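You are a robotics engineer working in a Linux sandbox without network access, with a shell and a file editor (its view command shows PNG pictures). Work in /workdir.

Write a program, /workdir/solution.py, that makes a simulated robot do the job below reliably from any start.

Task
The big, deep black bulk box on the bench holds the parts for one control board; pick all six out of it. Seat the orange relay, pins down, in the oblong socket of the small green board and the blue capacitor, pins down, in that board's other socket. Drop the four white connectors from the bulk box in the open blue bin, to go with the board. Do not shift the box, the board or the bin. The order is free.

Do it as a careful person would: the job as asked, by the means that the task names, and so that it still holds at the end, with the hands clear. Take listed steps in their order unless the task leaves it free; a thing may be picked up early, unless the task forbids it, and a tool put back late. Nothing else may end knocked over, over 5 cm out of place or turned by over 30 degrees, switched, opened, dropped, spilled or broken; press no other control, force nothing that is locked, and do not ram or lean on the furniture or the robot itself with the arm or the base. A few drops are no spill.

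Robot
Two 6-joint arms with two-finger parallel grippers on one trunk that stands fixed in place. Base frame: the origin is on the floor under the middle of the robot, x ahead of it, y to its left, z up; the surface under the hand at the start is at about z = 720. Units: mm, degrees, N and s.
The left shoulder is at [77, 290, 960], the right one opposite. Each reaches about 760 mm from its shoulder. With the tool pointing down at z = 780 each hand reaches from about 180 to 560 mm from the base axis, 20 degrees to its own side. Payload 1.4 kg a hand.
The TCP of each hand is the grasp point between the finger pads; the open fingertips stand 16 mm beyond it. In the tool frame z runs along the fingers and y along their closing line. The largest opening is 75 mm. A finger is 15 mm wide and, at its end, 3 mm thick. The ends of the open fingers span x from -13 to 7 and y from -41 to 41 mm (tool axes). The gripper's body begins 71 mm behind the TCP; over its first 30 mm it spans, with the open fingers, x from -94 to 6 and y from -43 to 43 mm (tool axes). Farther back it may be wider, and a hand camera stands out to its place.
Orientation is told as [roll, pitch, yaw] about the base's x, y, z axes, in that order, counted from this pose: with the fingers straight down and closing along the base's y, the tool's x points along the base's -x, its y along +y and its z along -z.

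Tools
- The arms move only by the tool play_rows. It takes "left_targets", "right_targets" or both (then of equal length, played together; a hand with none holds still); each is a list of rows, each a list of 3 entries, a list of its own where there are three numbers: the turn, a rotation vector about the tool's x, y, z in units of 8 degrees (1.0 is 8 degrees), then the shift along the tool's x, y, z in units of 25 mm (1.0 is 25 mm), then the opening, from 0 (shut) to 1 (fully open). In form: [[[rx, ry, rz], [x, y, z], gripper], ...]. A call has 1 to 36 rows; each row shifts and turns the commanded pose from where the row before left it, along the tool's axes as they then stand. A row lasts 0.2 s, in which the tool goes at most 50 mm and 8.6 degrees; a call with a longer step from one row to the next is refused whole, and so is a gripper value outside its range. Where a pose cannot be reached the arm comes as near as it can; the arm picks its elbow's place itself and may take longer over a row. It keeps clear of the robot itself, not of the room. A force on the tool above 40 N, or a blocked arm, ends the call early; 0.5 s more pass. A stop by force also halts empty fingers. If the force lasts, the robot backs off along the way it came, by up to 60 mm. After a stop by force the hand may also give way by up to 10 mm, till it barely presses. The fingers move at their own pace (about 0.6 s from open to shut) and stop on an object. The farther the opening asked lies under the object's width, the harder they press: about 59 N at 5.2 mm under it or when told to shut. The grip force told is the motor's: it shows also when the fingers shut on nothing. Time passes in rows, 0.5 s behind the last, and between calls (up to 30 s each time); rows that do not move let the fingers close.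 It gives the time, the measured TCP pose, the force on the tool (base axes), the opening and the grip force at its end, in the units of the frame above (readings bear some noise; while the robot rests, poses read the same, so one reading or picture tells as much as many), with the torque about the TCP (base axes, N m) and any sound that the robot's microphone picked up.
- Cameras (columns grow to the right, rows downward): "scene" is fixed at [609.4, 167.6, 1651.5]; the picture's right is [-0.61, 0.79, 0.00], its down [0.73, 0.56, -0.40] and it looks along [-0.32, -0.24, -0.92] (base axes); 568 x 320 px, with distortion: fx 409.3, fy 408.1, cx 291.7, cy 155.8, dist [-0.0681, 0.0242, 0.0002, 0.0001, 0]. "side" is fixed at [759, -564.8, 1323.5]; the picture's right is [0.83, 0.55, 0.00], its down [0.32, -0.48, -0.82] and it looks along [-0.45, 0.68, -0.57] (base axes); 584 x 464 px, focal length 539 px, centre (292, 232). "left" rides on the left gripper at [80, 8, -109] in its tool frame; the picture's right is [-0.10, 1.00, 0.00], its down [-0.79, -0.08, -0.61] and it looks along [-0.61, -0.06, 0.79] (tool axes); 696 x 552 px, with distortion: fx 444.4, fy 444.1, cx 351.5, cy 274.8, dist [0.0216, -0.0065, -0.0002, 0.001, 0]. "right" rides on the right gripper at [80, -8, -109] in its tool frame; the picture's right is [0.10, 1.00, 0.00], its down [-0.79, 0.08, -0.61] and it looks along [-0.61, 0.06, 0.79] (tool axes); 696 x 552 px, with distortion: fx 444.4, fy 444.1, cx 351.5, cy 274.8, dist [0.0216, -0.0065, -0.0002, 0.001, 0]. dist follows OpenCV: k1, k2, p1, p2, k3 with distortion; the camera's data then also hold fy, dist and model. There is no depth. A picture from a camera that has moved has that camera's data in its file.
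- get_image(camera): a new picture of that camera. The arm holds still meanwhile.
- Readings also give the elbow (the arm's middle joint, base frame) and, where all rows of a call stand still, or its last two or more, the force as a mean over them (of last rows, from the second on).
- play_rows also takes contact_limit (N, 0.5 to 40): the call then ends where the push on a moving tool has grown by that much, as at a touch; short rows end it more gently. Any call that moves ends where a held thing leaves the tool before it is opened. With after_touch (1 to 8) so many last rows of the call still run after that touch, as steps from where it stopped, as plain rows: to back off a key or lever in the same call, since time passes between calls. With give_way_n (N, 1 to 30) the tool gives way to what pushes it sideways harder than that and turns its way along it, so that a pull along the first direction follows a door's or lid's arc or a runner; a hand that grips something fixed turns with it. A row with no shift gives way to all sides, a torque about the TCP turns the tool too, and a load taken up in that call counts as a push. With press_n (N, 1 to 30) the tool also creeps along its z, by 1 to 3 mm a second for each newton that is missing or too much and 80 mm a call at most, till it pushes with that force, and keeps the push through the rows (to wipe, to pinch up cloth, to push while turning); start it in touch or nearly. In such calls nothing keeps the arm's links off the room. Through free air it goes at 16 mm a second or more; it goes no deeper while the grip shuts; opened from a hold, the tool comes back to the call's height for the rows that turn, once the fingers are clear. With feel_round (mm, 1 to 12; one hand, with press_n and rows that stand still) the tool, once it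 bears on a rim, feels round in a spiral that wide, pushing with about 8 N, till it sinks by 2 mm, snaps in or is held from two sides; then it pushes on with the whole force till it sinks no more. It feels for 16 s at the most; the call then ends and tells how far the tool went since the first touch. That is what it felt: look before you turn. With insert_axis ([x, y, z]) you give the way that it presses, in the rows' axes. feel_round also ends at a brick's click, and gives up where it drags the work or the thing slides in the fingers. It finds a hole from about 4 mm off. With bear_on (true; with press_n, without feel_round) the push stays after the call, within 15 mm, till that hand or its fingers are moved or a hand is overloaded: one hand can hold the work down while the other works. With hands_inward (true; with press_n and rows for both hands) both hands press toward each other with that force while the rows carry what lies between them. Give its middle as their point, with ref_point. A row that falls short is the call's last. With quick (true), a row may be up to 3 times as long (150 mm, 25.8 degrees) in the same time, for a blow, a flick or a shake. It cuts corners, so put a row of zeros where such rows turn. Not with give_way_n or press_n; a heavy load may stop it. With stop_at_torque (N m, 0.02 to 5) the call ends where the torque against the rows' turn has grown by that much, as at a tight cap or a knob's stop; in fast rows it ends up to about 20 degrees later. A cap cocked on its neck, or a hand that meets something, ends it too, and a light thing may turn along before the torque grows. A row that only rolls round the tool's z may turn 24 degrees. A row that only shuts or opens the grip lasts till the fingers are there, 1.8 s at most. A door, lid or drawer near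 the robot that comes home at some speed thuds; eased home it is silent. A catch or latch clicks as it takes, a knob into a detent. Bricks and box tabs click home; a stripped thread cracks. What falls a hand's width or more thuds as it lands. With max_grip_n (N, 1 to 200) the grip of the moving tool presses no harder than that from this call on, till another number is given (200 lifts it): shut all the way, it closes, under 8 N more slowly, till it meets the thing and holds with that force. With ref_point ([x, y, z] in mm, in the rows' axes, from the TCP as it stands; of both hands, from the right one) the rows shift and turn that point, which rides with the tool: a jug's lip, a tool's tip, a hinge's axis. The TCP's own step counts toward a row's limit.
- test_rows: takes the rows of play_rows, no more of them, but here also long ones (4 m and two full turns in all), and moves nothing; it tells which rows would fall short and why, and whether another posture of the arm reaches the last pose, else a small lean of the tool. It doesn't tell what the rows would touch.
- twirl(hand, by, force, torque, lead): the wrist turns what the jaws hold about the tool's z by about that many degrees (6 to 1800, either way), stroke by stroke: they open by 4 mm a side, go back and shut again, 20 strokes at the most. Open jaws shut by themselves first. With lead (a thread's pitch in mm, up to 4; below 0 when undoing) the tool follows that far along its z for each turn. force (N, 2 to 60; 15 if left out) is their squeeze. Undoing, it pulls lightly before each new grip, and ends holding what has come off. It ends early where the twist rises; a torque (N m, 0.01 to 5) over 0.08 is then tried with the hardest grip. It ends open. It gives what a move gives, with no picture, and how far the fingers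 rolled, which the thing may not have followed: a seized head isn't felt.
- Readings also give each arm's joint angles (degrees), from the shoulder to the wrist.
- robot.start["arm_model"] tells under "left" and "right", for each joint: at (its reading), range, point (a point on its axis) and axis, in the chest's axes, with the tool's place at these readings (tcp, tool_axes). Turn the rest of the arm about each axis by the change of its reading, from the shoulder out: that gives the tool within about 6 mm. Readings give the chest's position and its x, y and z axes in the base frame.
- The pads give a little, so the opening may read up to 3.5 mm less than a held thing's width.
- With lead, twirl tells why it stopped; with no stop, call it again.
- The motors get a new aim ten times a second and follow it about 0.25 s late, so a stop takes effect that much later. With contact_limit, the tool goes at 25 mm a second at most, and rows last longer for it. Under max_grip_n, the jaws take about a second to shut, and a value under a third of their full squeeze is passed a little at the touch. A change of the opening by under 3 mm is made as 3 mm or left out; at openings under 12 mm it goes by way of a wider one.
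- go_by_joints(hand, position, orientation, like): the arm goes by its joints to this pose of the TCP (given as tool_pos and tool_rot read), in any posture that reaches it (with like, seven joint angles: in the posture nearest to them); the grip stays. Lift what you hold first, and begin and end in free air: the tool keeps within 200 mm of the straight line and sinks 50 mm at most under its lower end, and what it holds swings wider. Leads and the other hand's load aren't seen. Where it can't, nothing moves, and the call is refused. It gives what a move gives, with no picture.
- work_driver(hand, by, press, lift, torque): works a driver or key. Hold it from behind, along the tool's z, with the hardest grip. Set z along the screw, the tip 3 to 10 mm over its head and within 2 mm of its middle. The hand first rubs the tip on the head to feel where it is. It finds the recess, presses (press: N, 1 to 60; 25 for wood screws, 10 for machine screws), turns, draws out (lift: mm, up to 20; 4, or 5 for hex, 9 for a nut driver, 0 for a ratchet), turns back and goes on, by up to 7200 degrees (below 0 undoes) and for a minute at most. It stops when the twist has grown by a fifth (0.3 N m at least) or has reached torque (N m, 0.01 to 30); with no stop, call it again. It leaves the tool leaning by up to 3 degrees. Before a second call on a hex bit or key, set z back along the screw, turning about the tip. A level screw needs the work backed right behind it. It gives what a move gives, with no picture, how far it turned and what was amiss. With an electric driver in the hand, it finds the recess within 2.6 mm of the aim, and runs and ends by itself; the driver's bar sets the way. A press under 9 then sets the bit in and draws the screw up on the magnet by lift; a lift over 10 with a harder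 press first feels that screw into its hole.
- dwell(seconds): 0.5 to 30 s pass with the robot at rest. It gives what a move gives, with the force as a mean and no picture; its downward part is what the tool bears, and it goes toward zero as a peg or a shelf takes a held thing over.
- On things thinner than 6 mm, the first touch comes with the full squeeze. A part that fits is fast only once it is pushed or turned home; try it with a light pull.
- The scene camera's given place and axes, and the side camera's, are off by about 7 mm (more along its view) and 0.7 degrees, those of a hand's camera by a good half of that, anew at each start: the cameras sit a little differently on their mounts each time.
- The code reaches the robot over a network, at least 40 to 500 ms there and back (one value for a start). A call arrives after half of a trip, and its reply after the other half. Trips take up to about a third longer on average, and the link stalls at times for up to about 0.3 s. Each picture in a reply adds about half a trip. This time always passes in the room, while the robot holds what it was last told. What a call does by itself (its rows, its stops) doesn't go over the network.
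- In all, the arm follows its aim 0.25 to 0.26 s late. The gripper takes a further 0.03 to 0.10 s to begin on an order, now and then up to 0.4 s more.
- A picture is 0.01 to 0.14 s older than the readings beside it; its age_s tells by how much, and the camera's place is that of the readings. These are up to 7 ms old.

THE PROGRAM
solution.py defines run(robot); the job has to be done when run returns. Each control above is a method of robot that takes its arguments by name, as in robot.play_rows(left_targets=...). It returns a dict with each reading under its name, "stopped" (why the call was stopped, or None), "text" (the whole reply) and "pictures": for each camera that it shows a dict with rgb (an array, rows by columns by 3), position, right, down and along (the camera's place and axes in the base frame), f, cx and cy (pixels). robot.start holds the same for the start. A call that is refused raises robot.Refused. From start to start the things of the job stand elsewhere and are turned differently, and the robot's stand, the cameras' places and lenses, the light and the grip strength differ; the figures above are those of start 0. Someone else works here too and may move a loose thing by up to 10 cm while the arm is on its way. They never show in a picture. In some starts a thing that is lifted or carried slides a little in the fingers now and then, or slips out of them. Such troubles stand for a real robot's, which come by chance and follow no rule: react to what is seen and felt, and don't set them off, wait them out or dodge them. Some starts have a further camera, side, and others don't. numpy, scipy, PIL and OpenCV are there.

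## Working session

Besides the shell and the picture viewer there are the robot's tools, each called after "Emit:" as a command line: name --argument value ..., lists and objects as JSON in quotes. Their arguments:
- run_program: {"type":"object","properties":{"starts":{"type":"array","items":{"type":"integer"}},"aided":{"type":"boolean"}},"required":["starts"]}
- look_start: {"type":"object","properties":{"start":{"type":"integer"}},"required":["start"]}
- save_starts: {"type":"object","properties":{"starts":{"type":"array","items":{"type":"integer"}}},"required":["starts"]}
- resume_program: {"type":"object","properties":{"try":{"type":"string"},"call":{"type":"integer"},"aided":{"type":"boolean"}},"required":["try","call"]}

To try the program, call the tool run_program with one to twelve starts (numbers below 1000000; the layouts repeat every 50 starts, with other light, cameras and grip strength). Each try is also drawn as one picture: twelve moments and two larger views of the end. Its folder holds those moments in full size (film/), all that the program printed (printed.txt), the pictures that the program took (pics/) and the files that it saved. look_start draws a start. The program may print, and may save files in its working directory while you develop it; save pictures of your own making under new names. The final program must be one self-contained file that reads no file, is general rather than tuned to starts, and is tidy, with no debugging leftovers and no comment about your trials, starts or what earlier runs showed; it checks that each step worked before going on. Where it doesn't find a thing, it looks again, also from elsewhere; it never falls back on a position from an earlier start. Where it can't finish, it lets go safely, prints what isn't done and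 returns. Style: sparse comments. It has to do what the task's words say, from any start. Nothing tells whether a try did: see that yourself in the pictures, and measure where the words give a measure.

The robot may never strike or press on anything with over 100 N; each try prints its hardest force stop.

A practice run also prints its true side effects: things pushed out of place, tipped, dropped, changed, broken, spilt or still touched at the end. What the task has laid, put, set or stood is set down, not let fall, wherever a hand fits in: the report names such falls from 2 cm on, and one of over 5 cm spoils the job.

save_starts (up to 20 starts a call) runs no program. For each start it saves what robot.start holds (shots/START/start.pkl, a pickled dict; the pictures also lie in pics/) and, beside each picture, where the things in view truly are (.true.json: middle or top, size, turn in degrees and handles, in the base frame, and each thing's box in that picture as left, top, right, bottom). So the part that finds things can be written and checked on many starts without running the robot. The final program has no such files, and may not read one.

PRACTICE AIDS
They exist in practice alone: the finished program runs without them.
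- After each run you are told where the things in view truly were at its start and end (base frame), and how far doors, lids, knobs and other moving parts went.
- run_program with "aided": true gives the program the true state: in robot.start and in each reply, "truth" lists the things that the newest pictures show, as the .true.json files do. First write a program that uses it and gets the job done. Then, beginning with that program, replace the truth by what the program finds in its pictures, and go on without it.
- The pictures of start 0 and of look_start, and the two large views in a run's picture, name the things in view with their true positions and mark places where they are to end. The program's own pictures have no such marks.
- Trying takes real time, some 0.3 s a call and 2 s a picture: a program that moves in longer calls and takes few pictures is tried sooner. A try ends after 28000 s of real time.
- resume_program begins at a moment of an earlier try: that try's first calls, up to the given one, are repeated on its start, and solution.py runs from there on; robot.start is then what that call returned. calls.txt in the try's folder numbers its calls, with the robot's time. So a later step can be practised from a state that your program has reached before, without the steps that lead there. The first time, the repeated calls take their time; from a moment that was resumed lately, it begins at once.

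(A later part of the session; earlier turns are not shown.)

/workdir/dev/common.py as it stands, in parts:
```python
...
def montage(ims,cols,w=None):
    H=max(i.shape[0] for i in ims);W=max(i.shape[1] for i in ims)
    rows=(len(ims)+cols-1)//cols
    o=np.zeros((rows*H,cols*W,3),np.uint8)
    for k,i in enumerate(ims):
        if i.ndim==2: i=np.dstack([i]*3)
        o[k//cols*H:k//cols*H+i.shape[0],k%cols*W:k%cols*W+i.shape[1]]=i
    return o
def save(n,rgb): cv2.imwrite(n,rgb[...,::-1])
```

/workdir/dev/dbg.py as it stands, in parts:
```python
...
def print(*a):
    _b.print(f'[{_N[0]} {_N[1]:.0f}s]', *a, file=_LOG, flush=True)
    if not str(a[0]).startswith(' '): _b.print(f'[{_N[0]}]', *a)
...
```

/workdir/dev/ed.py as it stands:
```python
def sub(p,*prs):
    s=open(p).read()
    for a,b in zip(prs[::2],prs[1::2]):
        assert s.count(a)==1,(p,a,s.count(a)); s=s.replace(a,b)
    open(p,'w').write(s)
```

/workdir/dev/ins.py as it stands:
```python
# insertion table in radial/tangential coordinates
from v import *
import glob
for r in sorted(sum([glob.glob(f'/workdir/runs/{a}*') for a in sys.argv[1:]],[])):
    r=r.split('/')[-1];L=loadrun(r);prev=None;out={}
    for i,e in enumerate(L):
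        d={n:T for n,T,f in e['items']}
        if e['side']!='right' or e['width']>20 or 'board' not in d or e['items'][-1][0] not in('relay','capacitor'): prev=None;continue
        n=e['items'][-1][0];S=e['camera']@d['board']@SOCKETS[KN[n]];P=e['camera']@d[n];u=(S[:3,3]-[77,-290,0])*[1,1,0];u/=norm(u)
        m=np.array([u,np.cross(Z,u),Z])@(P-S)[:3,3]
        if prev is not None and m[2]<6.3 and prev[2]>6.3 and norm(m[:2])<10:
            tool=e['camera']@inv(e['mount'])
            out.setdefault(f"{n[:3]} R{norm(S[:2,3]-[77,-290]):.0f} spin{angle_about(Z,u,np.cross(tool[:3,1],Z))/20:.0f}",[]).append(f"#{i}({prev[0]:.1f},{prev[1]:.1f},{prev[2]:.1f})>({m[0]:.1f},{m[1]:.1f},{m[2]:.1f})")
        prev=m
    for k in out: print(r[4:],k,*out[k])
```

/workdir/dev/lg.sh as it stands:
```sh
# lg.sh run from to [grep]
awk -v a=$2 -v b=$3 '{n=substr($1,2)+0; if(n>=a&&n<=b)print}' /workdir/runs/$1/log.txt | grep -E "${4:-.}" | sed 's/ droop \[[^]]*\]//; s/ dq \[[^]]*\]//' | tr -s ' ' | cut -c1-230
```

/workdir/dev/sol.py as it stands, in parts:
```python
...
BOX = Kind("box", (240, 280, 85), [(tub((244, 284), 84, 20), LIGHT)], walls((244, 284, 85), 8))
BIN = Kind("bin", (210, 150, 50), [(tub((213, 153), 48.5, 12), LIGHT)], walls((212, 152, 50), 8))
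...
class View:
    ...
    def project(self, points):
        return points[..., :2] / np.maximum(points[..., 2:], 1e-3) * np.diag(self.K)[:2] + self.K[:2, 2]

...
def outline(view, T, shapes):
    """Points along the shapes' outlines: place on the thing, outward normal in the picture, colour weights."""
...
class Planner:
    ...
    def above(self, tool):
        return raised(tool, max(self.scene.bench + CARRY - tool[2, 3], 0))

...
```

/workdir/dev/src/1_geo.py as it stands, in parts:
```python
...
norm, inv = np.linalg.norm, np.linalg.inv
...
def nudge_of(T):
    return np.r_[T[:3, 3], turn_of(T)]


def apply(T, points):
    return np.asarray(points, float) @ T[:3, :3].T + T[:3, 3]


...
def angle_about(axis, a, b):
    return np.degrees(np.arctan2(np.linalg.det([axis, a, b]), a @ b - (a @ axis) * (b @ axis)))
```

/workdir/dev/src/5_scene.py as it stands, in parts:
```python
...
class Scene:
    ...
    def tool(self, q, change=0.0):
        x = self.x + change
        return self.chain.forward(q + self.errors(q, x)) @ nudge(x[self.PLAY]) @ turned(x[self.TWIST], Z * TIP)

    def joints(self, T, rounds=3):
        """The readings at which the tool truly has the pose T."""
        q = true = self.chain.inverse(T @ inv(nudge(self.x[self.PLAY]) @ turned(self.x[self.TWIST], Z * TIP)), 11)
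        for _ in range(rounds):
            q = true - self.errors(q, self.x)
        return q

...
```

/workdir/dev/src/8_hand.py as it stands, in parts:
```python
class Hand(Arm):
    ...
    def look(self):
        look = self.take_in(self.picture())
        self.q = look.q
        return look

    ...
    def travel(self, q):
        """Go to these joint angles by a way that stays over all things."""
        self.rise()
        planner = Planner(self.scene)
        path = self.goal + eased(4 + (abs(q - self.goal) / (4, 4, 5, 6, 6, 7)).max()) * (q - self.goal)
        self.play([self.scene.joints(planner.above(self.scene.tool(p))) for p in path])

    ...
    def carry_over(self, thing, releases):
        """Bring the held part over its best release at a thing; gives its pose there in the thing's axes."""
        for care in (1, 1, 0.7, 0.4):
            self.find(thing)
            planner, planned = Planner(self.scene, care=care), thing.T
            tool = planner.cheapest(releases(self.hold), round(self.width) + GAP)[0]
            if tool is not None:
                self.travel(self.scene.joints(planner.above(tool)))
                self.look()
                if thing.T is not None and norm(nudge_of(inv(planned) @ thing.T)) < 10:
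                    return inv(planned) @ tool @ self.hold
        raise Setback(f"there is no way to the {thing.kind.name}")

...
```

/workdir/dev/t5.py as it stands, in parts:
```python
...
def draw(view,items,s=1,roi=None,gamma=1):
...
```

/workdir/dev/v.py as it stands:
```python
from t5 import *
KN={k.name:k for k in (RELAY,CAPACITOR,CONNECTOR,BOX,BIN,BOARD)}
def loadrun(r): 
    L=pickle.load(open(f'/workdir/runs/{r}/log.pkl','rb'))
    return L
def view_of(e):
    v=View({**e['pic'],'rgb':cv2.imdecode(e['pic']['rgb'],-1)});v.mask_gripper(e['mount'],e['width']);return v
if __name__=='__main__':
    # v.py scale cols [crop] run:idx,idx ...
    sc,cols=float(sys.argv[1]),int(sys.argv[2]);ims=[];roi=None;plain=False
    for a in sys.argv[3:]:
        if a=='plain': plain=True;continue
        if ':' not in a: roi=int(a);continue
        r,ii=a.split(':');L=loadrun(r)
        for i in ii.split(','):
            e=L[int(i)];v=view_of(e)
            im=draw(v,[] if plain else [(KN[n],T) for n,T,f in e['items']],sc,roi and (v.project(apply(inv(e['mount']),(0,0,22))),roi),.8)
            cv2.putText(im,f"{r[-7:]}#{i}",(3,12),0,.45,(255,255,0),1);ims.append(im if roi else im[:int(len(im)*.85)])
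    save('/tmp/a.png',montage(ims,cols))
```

```bash
cd /workdir/dev; python3 - <<'E'
from ed import sub
sub('src/8_hand.py','''                self.travel(self.scene.joints(planner.above(tool)))
                self.look()
                if thing.T is not None and norm(nudge_of(inv(planned) @ thing.T)) < 10:
                    return inv(planned) @ tool @ self.hold
''','''                place = inv(planned) @ tool @ self.hold
                self.travel(self.scene.joints(planner.above(tool)))
                self.look()
                if thing.T is not None and norm(nudge_of(inv(planned) @ thing.T)) < 10:
                    return place
''')
sub('ins.py',"m[2]<6.3 and prev[2]>6.3 and","m[2]<prev[2]-1.5 and m[2]<7.2 and prev[2]<13 and")
E
python3 ins.py 011;  bash lg.sh 011_start13 42 154 "look|misfit|Set|cost" | sed 's/con[*]*:[0-9/]* //g; s/box:[0-9/]* //; s/bin:[0-9/]* //; s/^\[\([0-9]*\) [0-9]*s\]/\1/' | awk '/misfit/{m=$0;sub(/^[0-9]* /,"",m);next}{print $0,m;m=""}' | head -16
```

```text
start13 cap R336 spin-4 #26(-1.9,0.3,8.4)>(-1.1,0.0,4.0) #32(-0.3,0.1,8.6)>(-1.3,0.4,4.1)
start13 cap R335 spin-4 #38(-0.6,0.3,8.2)>(-0.8,0.5,4.1) #45(-1.4,-0.1,9.1)>(-1.8,0.6,4.3)
start17 rel R342 spin-1 #13(-0.6,-0.1,8.1)>(-0.8,-0.0,4.8)
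start18 rel R362 spin0 #14(0.0,-0.7,10.9)>(2.1,-0.2,6.8)
start18 rel R363 spin0 #19(-0.5,-0.4,10.7)>(2.9,-0.0,6.9) #24(-0.6,-0.4,10.1)>(1.7,-0.1,6.8) #31(-0.1,0.0,10.6)>(3.8,0.5,6.9) #38(-0.6,-0.1,10.3)>(3.8,0.3,6.9) #43(-0.8,-0.4,10.3)>(3.6,-0.3,7.0)
start18 rel R366 spin0 #51(0.0,-0.4,7.8)>(2.6,0.1,6.3)
start18 rel R368 spin0 #56(0.2,0.1,8.7)>(3.2,0.5,6.4)
start21 cap R365 spin6 #26(0.2,1.1,6.8)>(0.8,1.6,5.3)
start21 cap R366 spin3 #37(0.6,-0.0,9.1)>(-3.0,0.1,2.2)
42 right capacitor cost 0.1 
42 look#15 r [ 326.6 -153.1 784.3] boa:96/75/3 rel:99/90/6 cap:94/82/1 con:99/31/3 
45 look#16 r [415.6 -1.7 860.7] cap:94/100/5 box:92/50/3 
47 look#17 r [412.7 -0.0 805.8] cap:99/100/5 con:75/100/0 
49 look#18 r [ 413.1 1.3 776.3] cap:99/100/1 con:90/62/0 
51 look#19 r [ 413.2 1.1 753.0] cap:91/100/3 con:77/56/1 
54 look#20 r [ 414.3 3.5 770.0] hold 98/59 w16.5 [-1.3 -0.1 16.9] d[-0.7 -0.1 -0.5 0.0 1.0 0.0] 
58 look#21 r [ 382.1 -156.9 855.3] boa:93/79/5 rel:99/83/2 hold 98/59 w16.5 [-1.4 -0.1 16.8] d[-0.1 -0.0 -0.1 0.0 0.0 -0.0] 
60 look#22 r [ 382.1 -155.1 799.9] boa:96/71/6 rel:99/83/2 hold 96/59 w16.5 [-1.4 -0.1 16.8] d[-0.0 -0.0 -0.0 0.0 -0.0 0.0] misfit [ 1.4 2.3 42.9 0.4 -0.0 0.1]
62 look#23 r [ 383.4 -151.5 773.7] boa:95/65/3 rel:99/78/1 hold 95/59 w16.5 [-1.4 -0.1 16.8] d[ 0.0 -0.0 -0.0 0.0 0.1 -0.0] misfit [ 0.4 -1.5 16.7 -0.2 -0.0 0.3]
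67 look#24 r [ 382.7 -151.9 765.5] boa:95/62/2 rel:99/83/1 hold 97/59 w16.5 [-1.3 -0.1 16.8] d[ 0.0 -0.0 -0.0 0.0 0.0 -0.0] misfit [ 1.2 -0.9 8.6 0.0 0.1 -0.0]
71 look#25 r [ 382.2 -153.2 765.2] boa:94/63/0 rel:99/83/1 hold 97/59 w16.5 [-1.3 -0.1 16.7] d[ 0.0 -0.0 -0.0 0.0 0.0 -0.0] misfit [ 1.9 0.3 8.3 0.2 -0.2 0.1]
76 look#26 r [ 382.9 -153.2 760.6] boa:94/62/5 rel:98/78/1 hold 97/59 w16.5 [-1.3 -0.1 16.7] d[ 0.0 -0.0 -0.0 0.0 0.0 -0.0] misfit [ 1.0 0.3 3.9 0.2 -0.0 -0.1]
78 look#27 r [ 385.1 -152.8 789.9] boa:96/69/9 rel:98/78/0 hold 98/59 w16.5 [-1.3 -0.1 16.7] d[ 0.0 -0.0 0.0 0.0 0.0 0.0] misfit [-1.5 -0.6 33.0 0.2 -0.1 -0.2]
80 look#28 r [ 381.7 -155.3 773.5] boa:96/65/3 rel:99/83/0 hold 97/59 w16.5 [-1.3 -0.1 16.7] d[-0.0 -0.0 -0.0 0.0 -0.0 0.0] misfit [ 1.7 1.7 16.8 0.1 0.0 -0.2]
83 look#29 r [ 383.4 -154.4 764.9] boa:94/64/20 rel:97/77/1 hold 97/59 w16.5 [-1.3 -0.1 16.7] d[ 0.0 -0.0 -0.0 0.0 0.0 -0.0] misfit [ 0.3 1.0 8.2 0.0 -0.1 -0.0]
```

```bash
cd /workdir/dev; python3 - <<'E'
from ed import sub
sub('ins.py',""" or e['items'][-1][0] not in('relay','capacitor'): prev=None;continue
        n=e['items'][-1][0];""",""" or not (ns:=[n for n in('relay','capacitor') if n in d and norm((e['mount']@d[n])[:3,3])<45]): prev=None;continue
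        n=ns[0];""","""R{norm(S[:2,3]-[77,-290]):.0f} spin{angle_about(Z,u,np.cross(tool[:3,1],Z))/20:.0f}""","""R{norm(S[:2,3]-[77,-290])/10:.0f} spin{angle_about(Z,u,np.cross(tool[:3,1],Z))/10:.0f}0 lean{round(np.degrees(np.arcsin(-tool[2,0]))/8)*8}""")
E
python3 ins.py 011; python3 v.py 2.6 4 90 011_start13:22,25,26,32 011_start21:25,26,27,37;  bash lg.sh 011_start21 66 76 "look|Set" | sed 's/con[*]*:[0-9/]* //g; s/box:[0-9/]* //; s/bin:[0-9/]* //'
```

```text
start13 rel R28 spin-30 lean0 #14(-0.0,-0.2,8.0)>(1.9,-0.4,0.3)
start13 cap R34 spin-90 lean0 #26(-1.9,0.3,8.4)>(-1.1,0.0,4.0) #32(-0.3,0.1,8.6)>(-1.3,0.4,4.1) #38(-0.6,0.3,8.2)>(-0.8,0.5,4.1) #45(-1.4,-0.1,9.1)>(-1.8,0.6,4.3) #54(-0.8,0.1,7.3)>(-0.5,-0.0,-0.0)
start17 rel R34 spin-20 lean0 #13(-0.6,-0.1,8.1)>(-0.8,-0.0,4.8) #17(-0.2,-0.5,8.8)>(0.3,-0.4,0.6)
start17 cap R40 spin-20 lean16 #28(0.2,0.5,8.9)>(0.2,0.5,0.1)
start18 rel R36 spin10 lean24 #14(0.0,-0.7,10.9)>(2.1,-0.2,6.8) #19(-0.5,-0.4,10.7)>(2.9,-0.0,6.9) #24(-0.6,-0.4,10.1)>(1.7,-0.1,6.8) #31(-0.1,0.0,10.6)>(3.8,0.5,6.9) #38(-0.6,-0.1,10.3)>(3.8,0.3,6.9) #43(-0.8,-0.4,10.3)>(3.6,-0.3,7.0)
start18 rel R37 spin10 lean24 #51(0.0,-0.4,7.8)>(2.6,0.1,6.3) #56(0.2,0.1,8.7)>(3.2,0.5,6.4)
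start18 cap R31 spin-50 lean8 #119(0.1,0.4,9.2)>(-0.8,-0.1,0.1)
start2 cap R36 spin-110 lean-8 #43(-0.7,-0.4,8.2)>(-0.3,0.8,0.1)
start21 rel R42 spin20 lean8 #15(0.5,0.0,9.8)>(-0.3,0.3,0.7)
start21 cap R37 spin110 lean-8 #26(0.2,1.1,6.8)>(0.8,1.6,5.3)
start21 cap R37 spin50 lean-8 #37(0.6,-0.0,9.1)>(-3.0,0.1,2.2) #43(-0.3,-0.0,8.4)>(0.9,0.3,-0.1)
start5 cap R35 spin-20 lean0 #32(0.4,0.2,9.6)>(0.2,0.2,0.1)
[71 143s] look#27 r [ 441.2 -251.7 769.0] boa:84/69/0 rel:95/78/1 hold 91/66 w16.4 [-4.2 0.1 23.4] d[ 0.0 -0.0 -0.0 0.0 -0.0 0.0]
[73 146s] Setback: the board is not where it was
[73 146s] look#28 r [ 441.6 -252.9 765.9] boa:47/69/33 boa*:51/69/8 rel:44/100/27 rel*:57/100/9 hold 92/67 w16.4 [-4.1 0.1 23.4] d[ 0.0 -0.0 -0.0 0.0 -0.0 0.0]
[75 150s] look#29 r [ 443.1 -252.1 857.5] hold 97/67 w16.4 [-4.1 0.1 23.4] d[-0.0 -0.0 0.0 0.1 -0.1 0.0]
```

View /tmp/a.png

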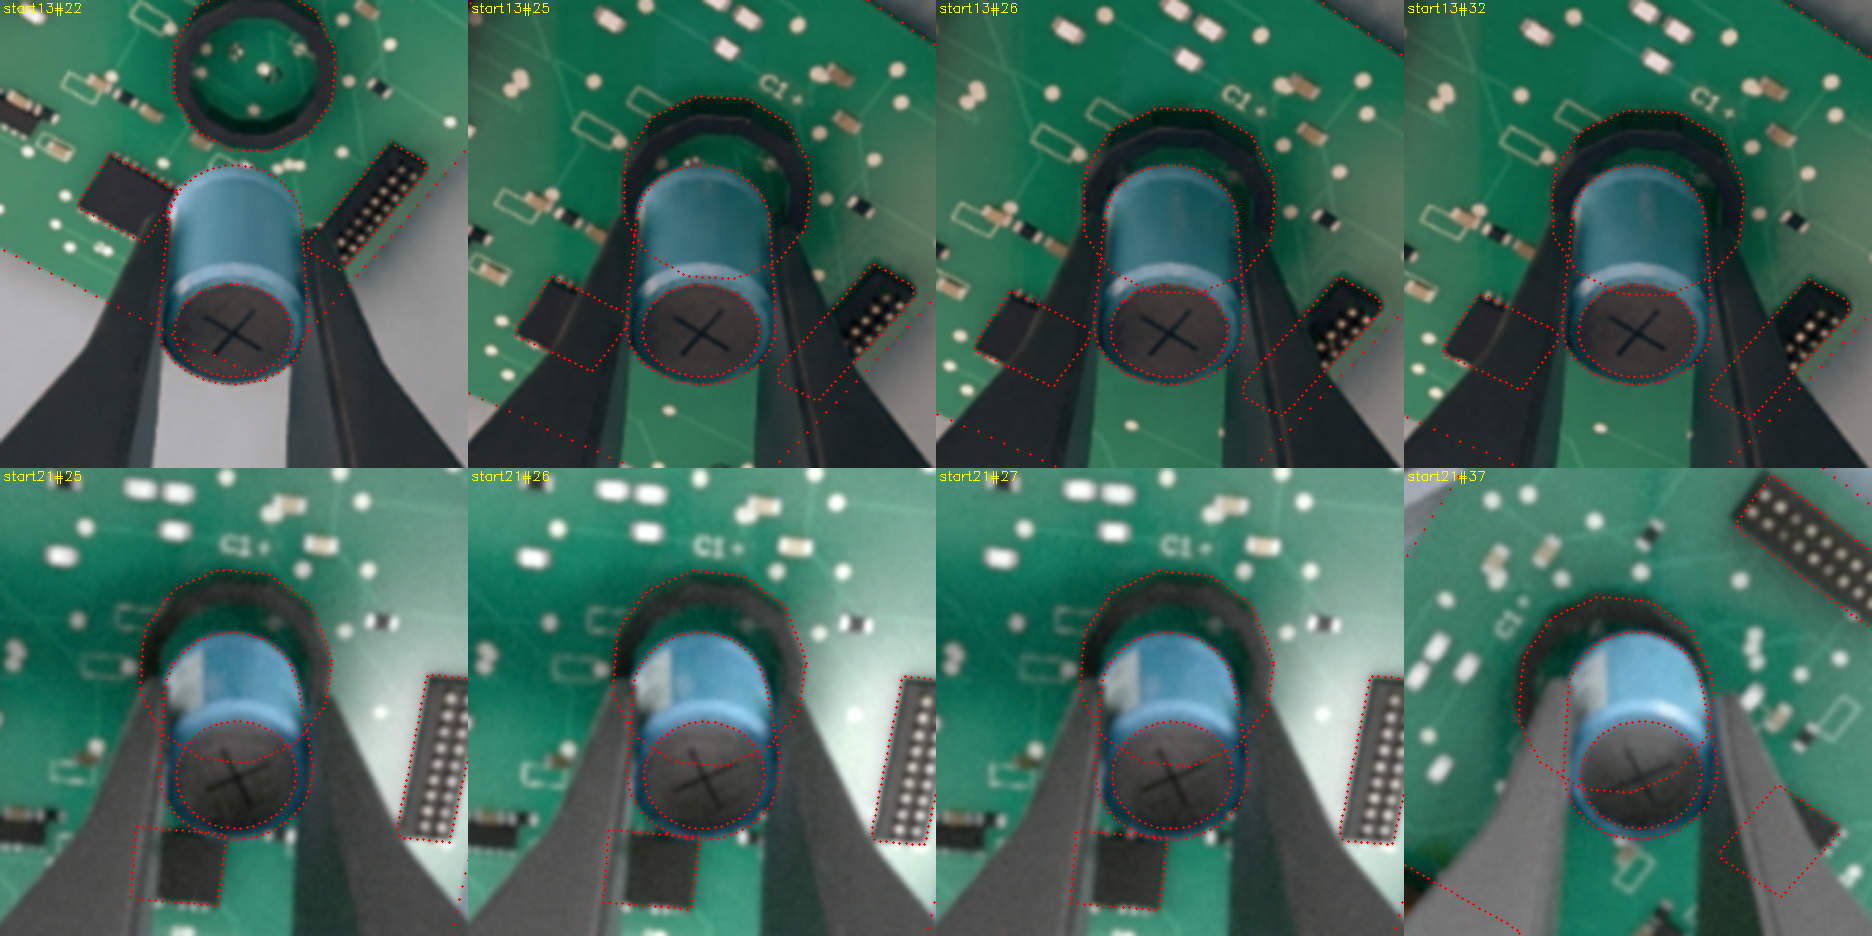

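```bash
cd /workdir/dev; bash lg.sh 011_start18 316 352 "look|Set" | sed 's/hold [^ ]* //; s/ d\[.*//'; python3 v.py .7 4 plain 011_start21:28 011_start18:132,133,134,135,145,146,147
```

```text
[317 522s] look#128 l [ 411.0 160.5 761.5] con:100/100/2 con:90/100/2 con:99/100/1 w13.4 [-1.3 0.0 13.2]
[320 532s] look#129 l [ 658.5 40.6 863.9] bin:100/26/5 w13.4 [-1.3 0.0 13.2]
[322 535s] look#130 l [ 645.9 43.8 797.2] bin:87/31/4 w13.4 [-1.3 0.0 13.2]
[324 538s] look#131 l [ 648.0 43.7 774.6] bin:89/27/2 w13.4 [-1.3 0.0 13.2]
[327 542s] look#132 l [ 647.7 43.2 801.7] con:57/100/13 con*:33/100/3 bin:92/32/0
[331 558s] look#133 l [ 416.3 198.7 859.9] con:94/100/3 con:91/100/2 con:87/100/2 box:100/30/20 con*:17/100/0 con*:1/100/0
[333 561s] look#134 l [ 418.0 195.6 799.1] con:98/100/1 con:100/34/0 con:89/100/1 con*:21/100/0 con*:1/100/0 con*:4/100/0
[335 564s] look#135 l [ 417.7 195.2 769.2] con:98/100/11 con:87/85/1 con:90/100/1 con*:5/80/0 con*:3/75/0 con*:5/100/0
[337 566s] look#136 l [ 415.2 197.7 744.9] con:98/100/4 con:87/80/2 con:88/100/2 con*:3/66/0 con*:1/76/0 con*:3/100/0
[339 569s] look#137 l [ 421.4 193.2 768.7] con:99/100/3 con:89/81/0 con:90/100/1 con*:7/70/0 con*:3/76/0 con*:6/100/0 con*:0/71/0
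[342 574s] look#138 l [ 415.3 199.0 743.7] con:98/100/23 con:99/57/4 con:86/100/1 con*:3/72/0 con*:2/76/0 con*:3/100/0
[344 577s] look#139 l [ 418.7 197.1 769.2] con:100/100/1 con:89/78/1 con:90/100/0 con*:3/100/0 con*:2/75/0 con*:5/100/0
[347 582s] look#140 l [ 418.1 196.9 746.9] con:98/100/2 con:96/70/2 con:84/100/2 con*:2/69/0 con*:1/78/0 con*:2/100/0
[350 586s] look#141 l [ 418.0 197.9 764.1] con:99/100/2 con:90/100/0 w13.4 [-3.3 0.0 14.0]
```

View /tmp/a.png

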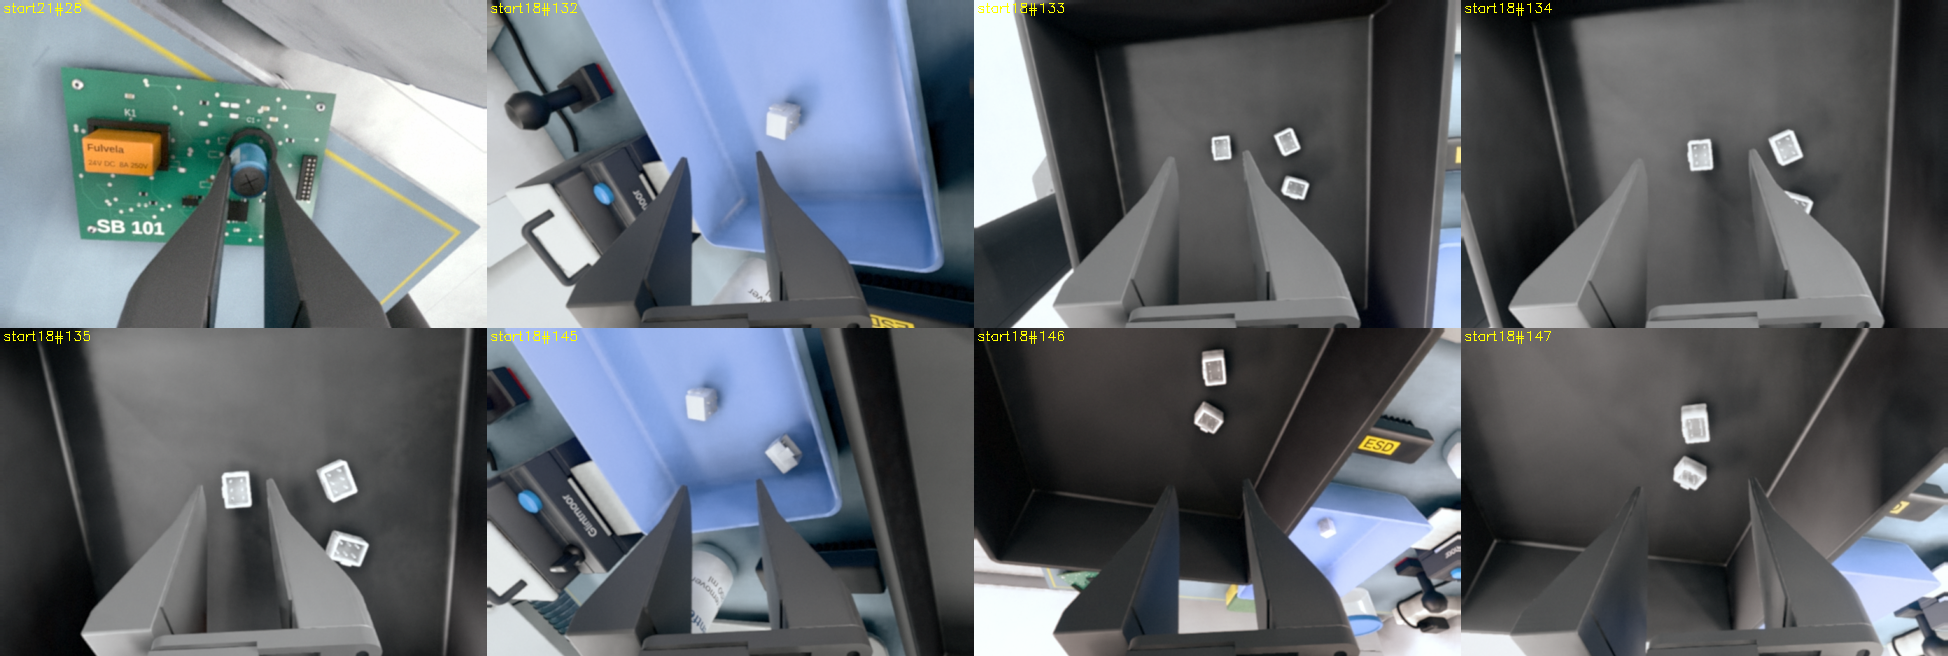

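```bash
cd /workdir/runs; for r in 011_start*; do echo $r; grep -E "(bin|box):[0-9/]* (bin|box)\*" $r/log.txt | sed 's/con[*]*:[0-9/]* //g; s/hold.*//' | tr -s ' ' | cut -c1-120; done; cd ../dev; bash lg.sh 011_start17 102 114 look | cut -c1-150
```

```text
011_start13
[253 446s] look#96 l [637.0 -39.9 776.0] bin:21/41/12 bin*:8/35/5 
011_start17
011_start18
[405 690s] look#163 l [ 628.4 12.6 777.9] box:3/65/0 box*:3/66/0 bin:0/45/0 bin*:0/45/0 
011_start2
[110 208s] look#46 r [251.8 -90.4 951.6] boa:97/90/1 rel:93/31/0 cap:99/75/1 box:96/24/66 bin*:69/24/2 bin*:73/30/17 bin
[139 256s] look#58 r [ 367.3 148.2 804.4] box:10/40/0 box*:10/38/0
[148 269s] look#62 r [ 313.6 36.0 973.6] bin:41/44/2 box*:99/67/1 box*:22/62/1 box*:99/67/1
011_start21
[119 237s] look#46 r [ 498.0 -125.3 922.0] box:47/74/0 bin*:13/72/2 bin*:7/74/3 bin*:13/72/2
[121 241s] look#47 r [252.2 -98.8 954.6] boa:90/55/16 box:86/29/44 bin*:22/25/4
[125 251s] look#49 r [ 535.7 -161.5 913.9] box:71/50/1 bin*:89/88/17 bin*:89/88/15 bin*:89/88/15
[148 309s] look#59 l [ 602.8 39.6 795.8] box:5/100/0 box*:5/100/0 bin:37/82/1 bin*:36/83/0 
[220 468s] look#88 l [616.2 -48.5 797.7] box:9/50/1 box*:9/50/0 bin:0/36/0 
[222 471s] look#89 l [615.8 -48.7 771.4] bin:0/46/0 bin*:0/46/0 
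011_start5
[108 175s] look#45 r [ 307.7 187.7 800.6] box:22/69/1 box*:22/69/0
[128 205s] look#53 r [ 259.8 65.9 978.7] bin:44/30/4 box*:92/60/4 box*:27/56/0 box*:92/60/4
[153 250s] look#64 l [ 569.3 70.6 755.0] bin:32/42/3 bin*:30/45/1 
[105 201s] look#41 l [586.1 -23.1 867.2] bin*:29/55/1 bin*:98/54/1 bin*:98/54/1
[108 205s] look#42 l [ 472.5 -117.3 860.0] bin*:64/70/10 bin*:74/69/10 bin*:74/69/10
[108 205s] look#43 l [ 472.5 -117.5 860.0] bin*:35/74/4 bin*:72/68/2 bin*:72/68/2
[110 211s] look#44 l [ 254.0 99.3 941.4] box:78/50/3
[112 215s] look#45 l [550.2 -5.2 886.6] bin*:33/62/1 bin*:98/61/9 bin*:98/61/9
[114 219s] look#46 l [ 395.5 81.5 932.8] box:99/64/3 bin:81/22/5 con*:99/100/4 con*:93/100/2 con*:100/100/0 con*:42/62/0 con*:27/100/0
```

```bash
cd /workdir/dev; cat > vm.py <<'E'
from v import *
ims=[]
for a in sys.argv[1:]:
    r,ii=a.split(':');L=loadrun(r)
    for i in ii.split(','):
        e=L[int(i)];v=view_of(e);im=draw(v,[],.7,gamma=.8)
        for k,c in ((BOX,(0,255,0)),(BIN,(255,255,0))):
            cv2.drawContours(im,cv2.findContours(np.uint8(cv2.resize(v.masks[k][...,0]*v.free,None,fx=.7,fy=.7)>15),cv2.RETR_LIST,1)[0],-1,c,1)
        for n,T,f in e['items']:
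            if n in('box','bin'):
                for u in v.project(apply(T,outline(v,T,KN[n].shapes)[0]))*.7: cv2.circle(im,tuple(u.clip(-9999,9999).astype(int)),2,(255,0,0),-1)
        cv2.putText(im,f"{r[-7:]}#{i}",(3,12),0,.45,(255,0,255),1);ims.append(im[:330])
save('/tmp/a.png',montage(ims,4))
E
python3 vm.py 011_start13:96 011_start18:163 011_start2:46,58 011_start21:46,59 011_start17:42 011_start5:64
```

```text
(no output)
```

View /tmp/a.png

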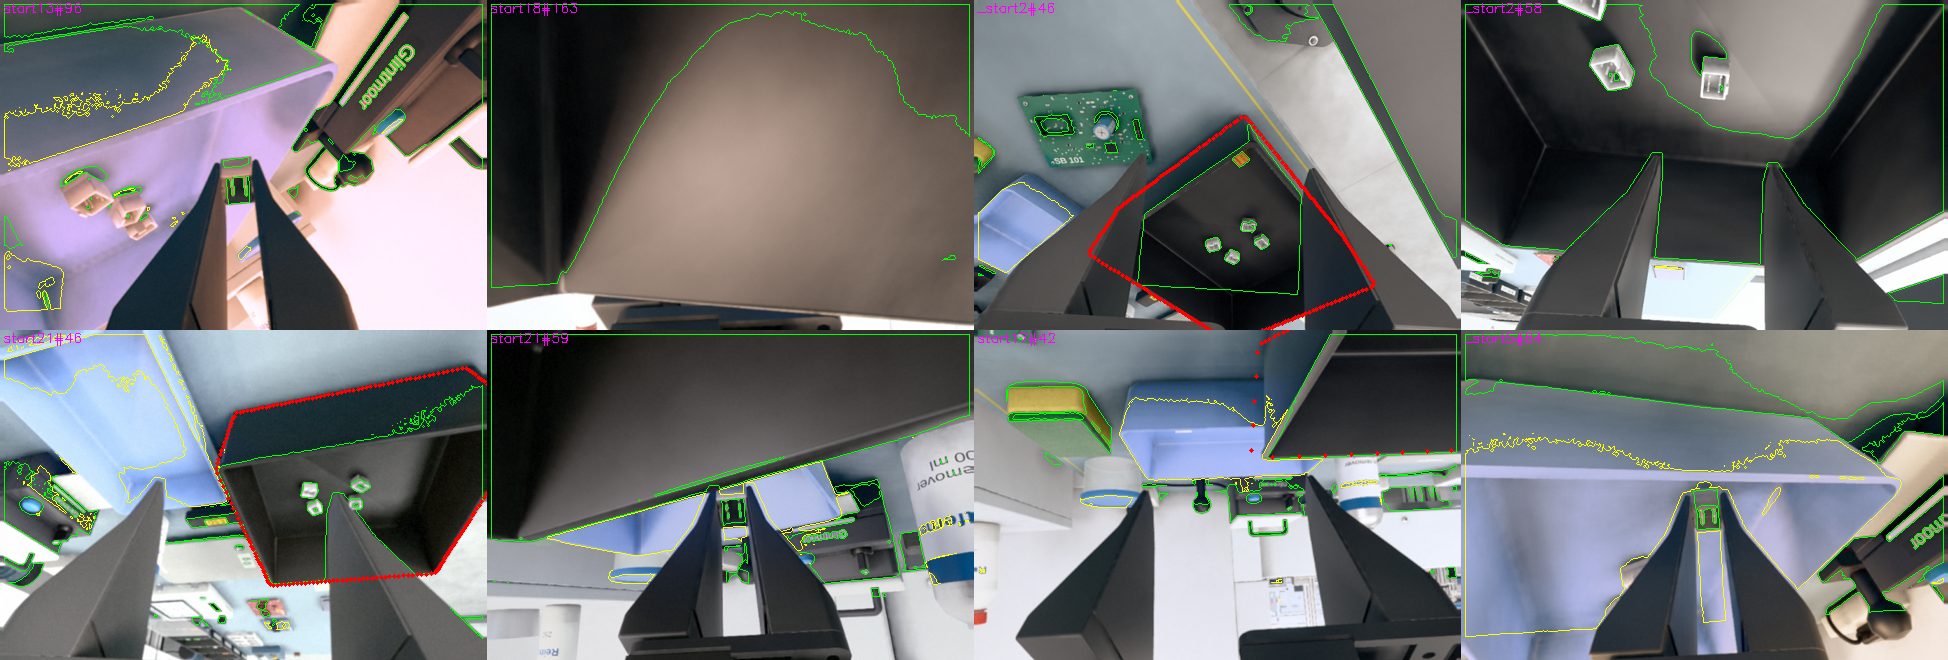

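```bash
cd /workdir/dev; cat > t15.py <<'E'
from v import *
ims=[]
for r,ii in (('011_start13',(1,90,96)),('011_start21',(0,46,49)),('011_start5',(1,64))):
    L=loadrun(r)
    for i in ii:
        rgb=cv2.imdecode(L[i]['pic']['rgb'],-1);g=np.float32(rgb[430::2,139:-139:2].reshape(-1,3))+4
        print(r,i,L[i]['side'],np.median(g/g.mean(1,keepdims=True),0).round(2).tolist(),rgb.mean((0,1)).round());ims.append(cv2.resize(rgb,None,fx=.6,fy=.6))
save('/tmp/a.png',montage(ims,4))
E
python3 t15.py
```

```text
011_start13 1 left [0.8899999856948853, 0.9900000095367432, 1.1200000047683716] [  76.0   90.0  103.0]
011_start13 90 left [0.8700000047683716, 1.0, 1.1299999952316284] [ 59.0  67.0  78.0]
011_start13 96 left [0.5600000023841858, 0.9800000190734863, 1.4600000381469727] [  90.0  113.0  149.0]
011_start21 0 right [1.0, 1.0099999904632568, 0.9900000095367432] [ 135.0  147.0  148.0]
011_start21 46 right [0.9900000095367432, 1.0199999809265137, 0.9900000095367432] [ 107.0  120.0  127.0]
011_start21 49 right [0.9900000095367432, 1.0199999809265137, 0.9900000095367432] [ 100.0  111.0  119.0]
011_start5 1 left [1.0, 0.9900000095367432, 1.0] [ 100.0  106.0  112.0]
011_start5 64 left [0.7799999713897705, 0.9599999785423279, 1.2599999904632568] [  83.0  101.0  134.0]
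```

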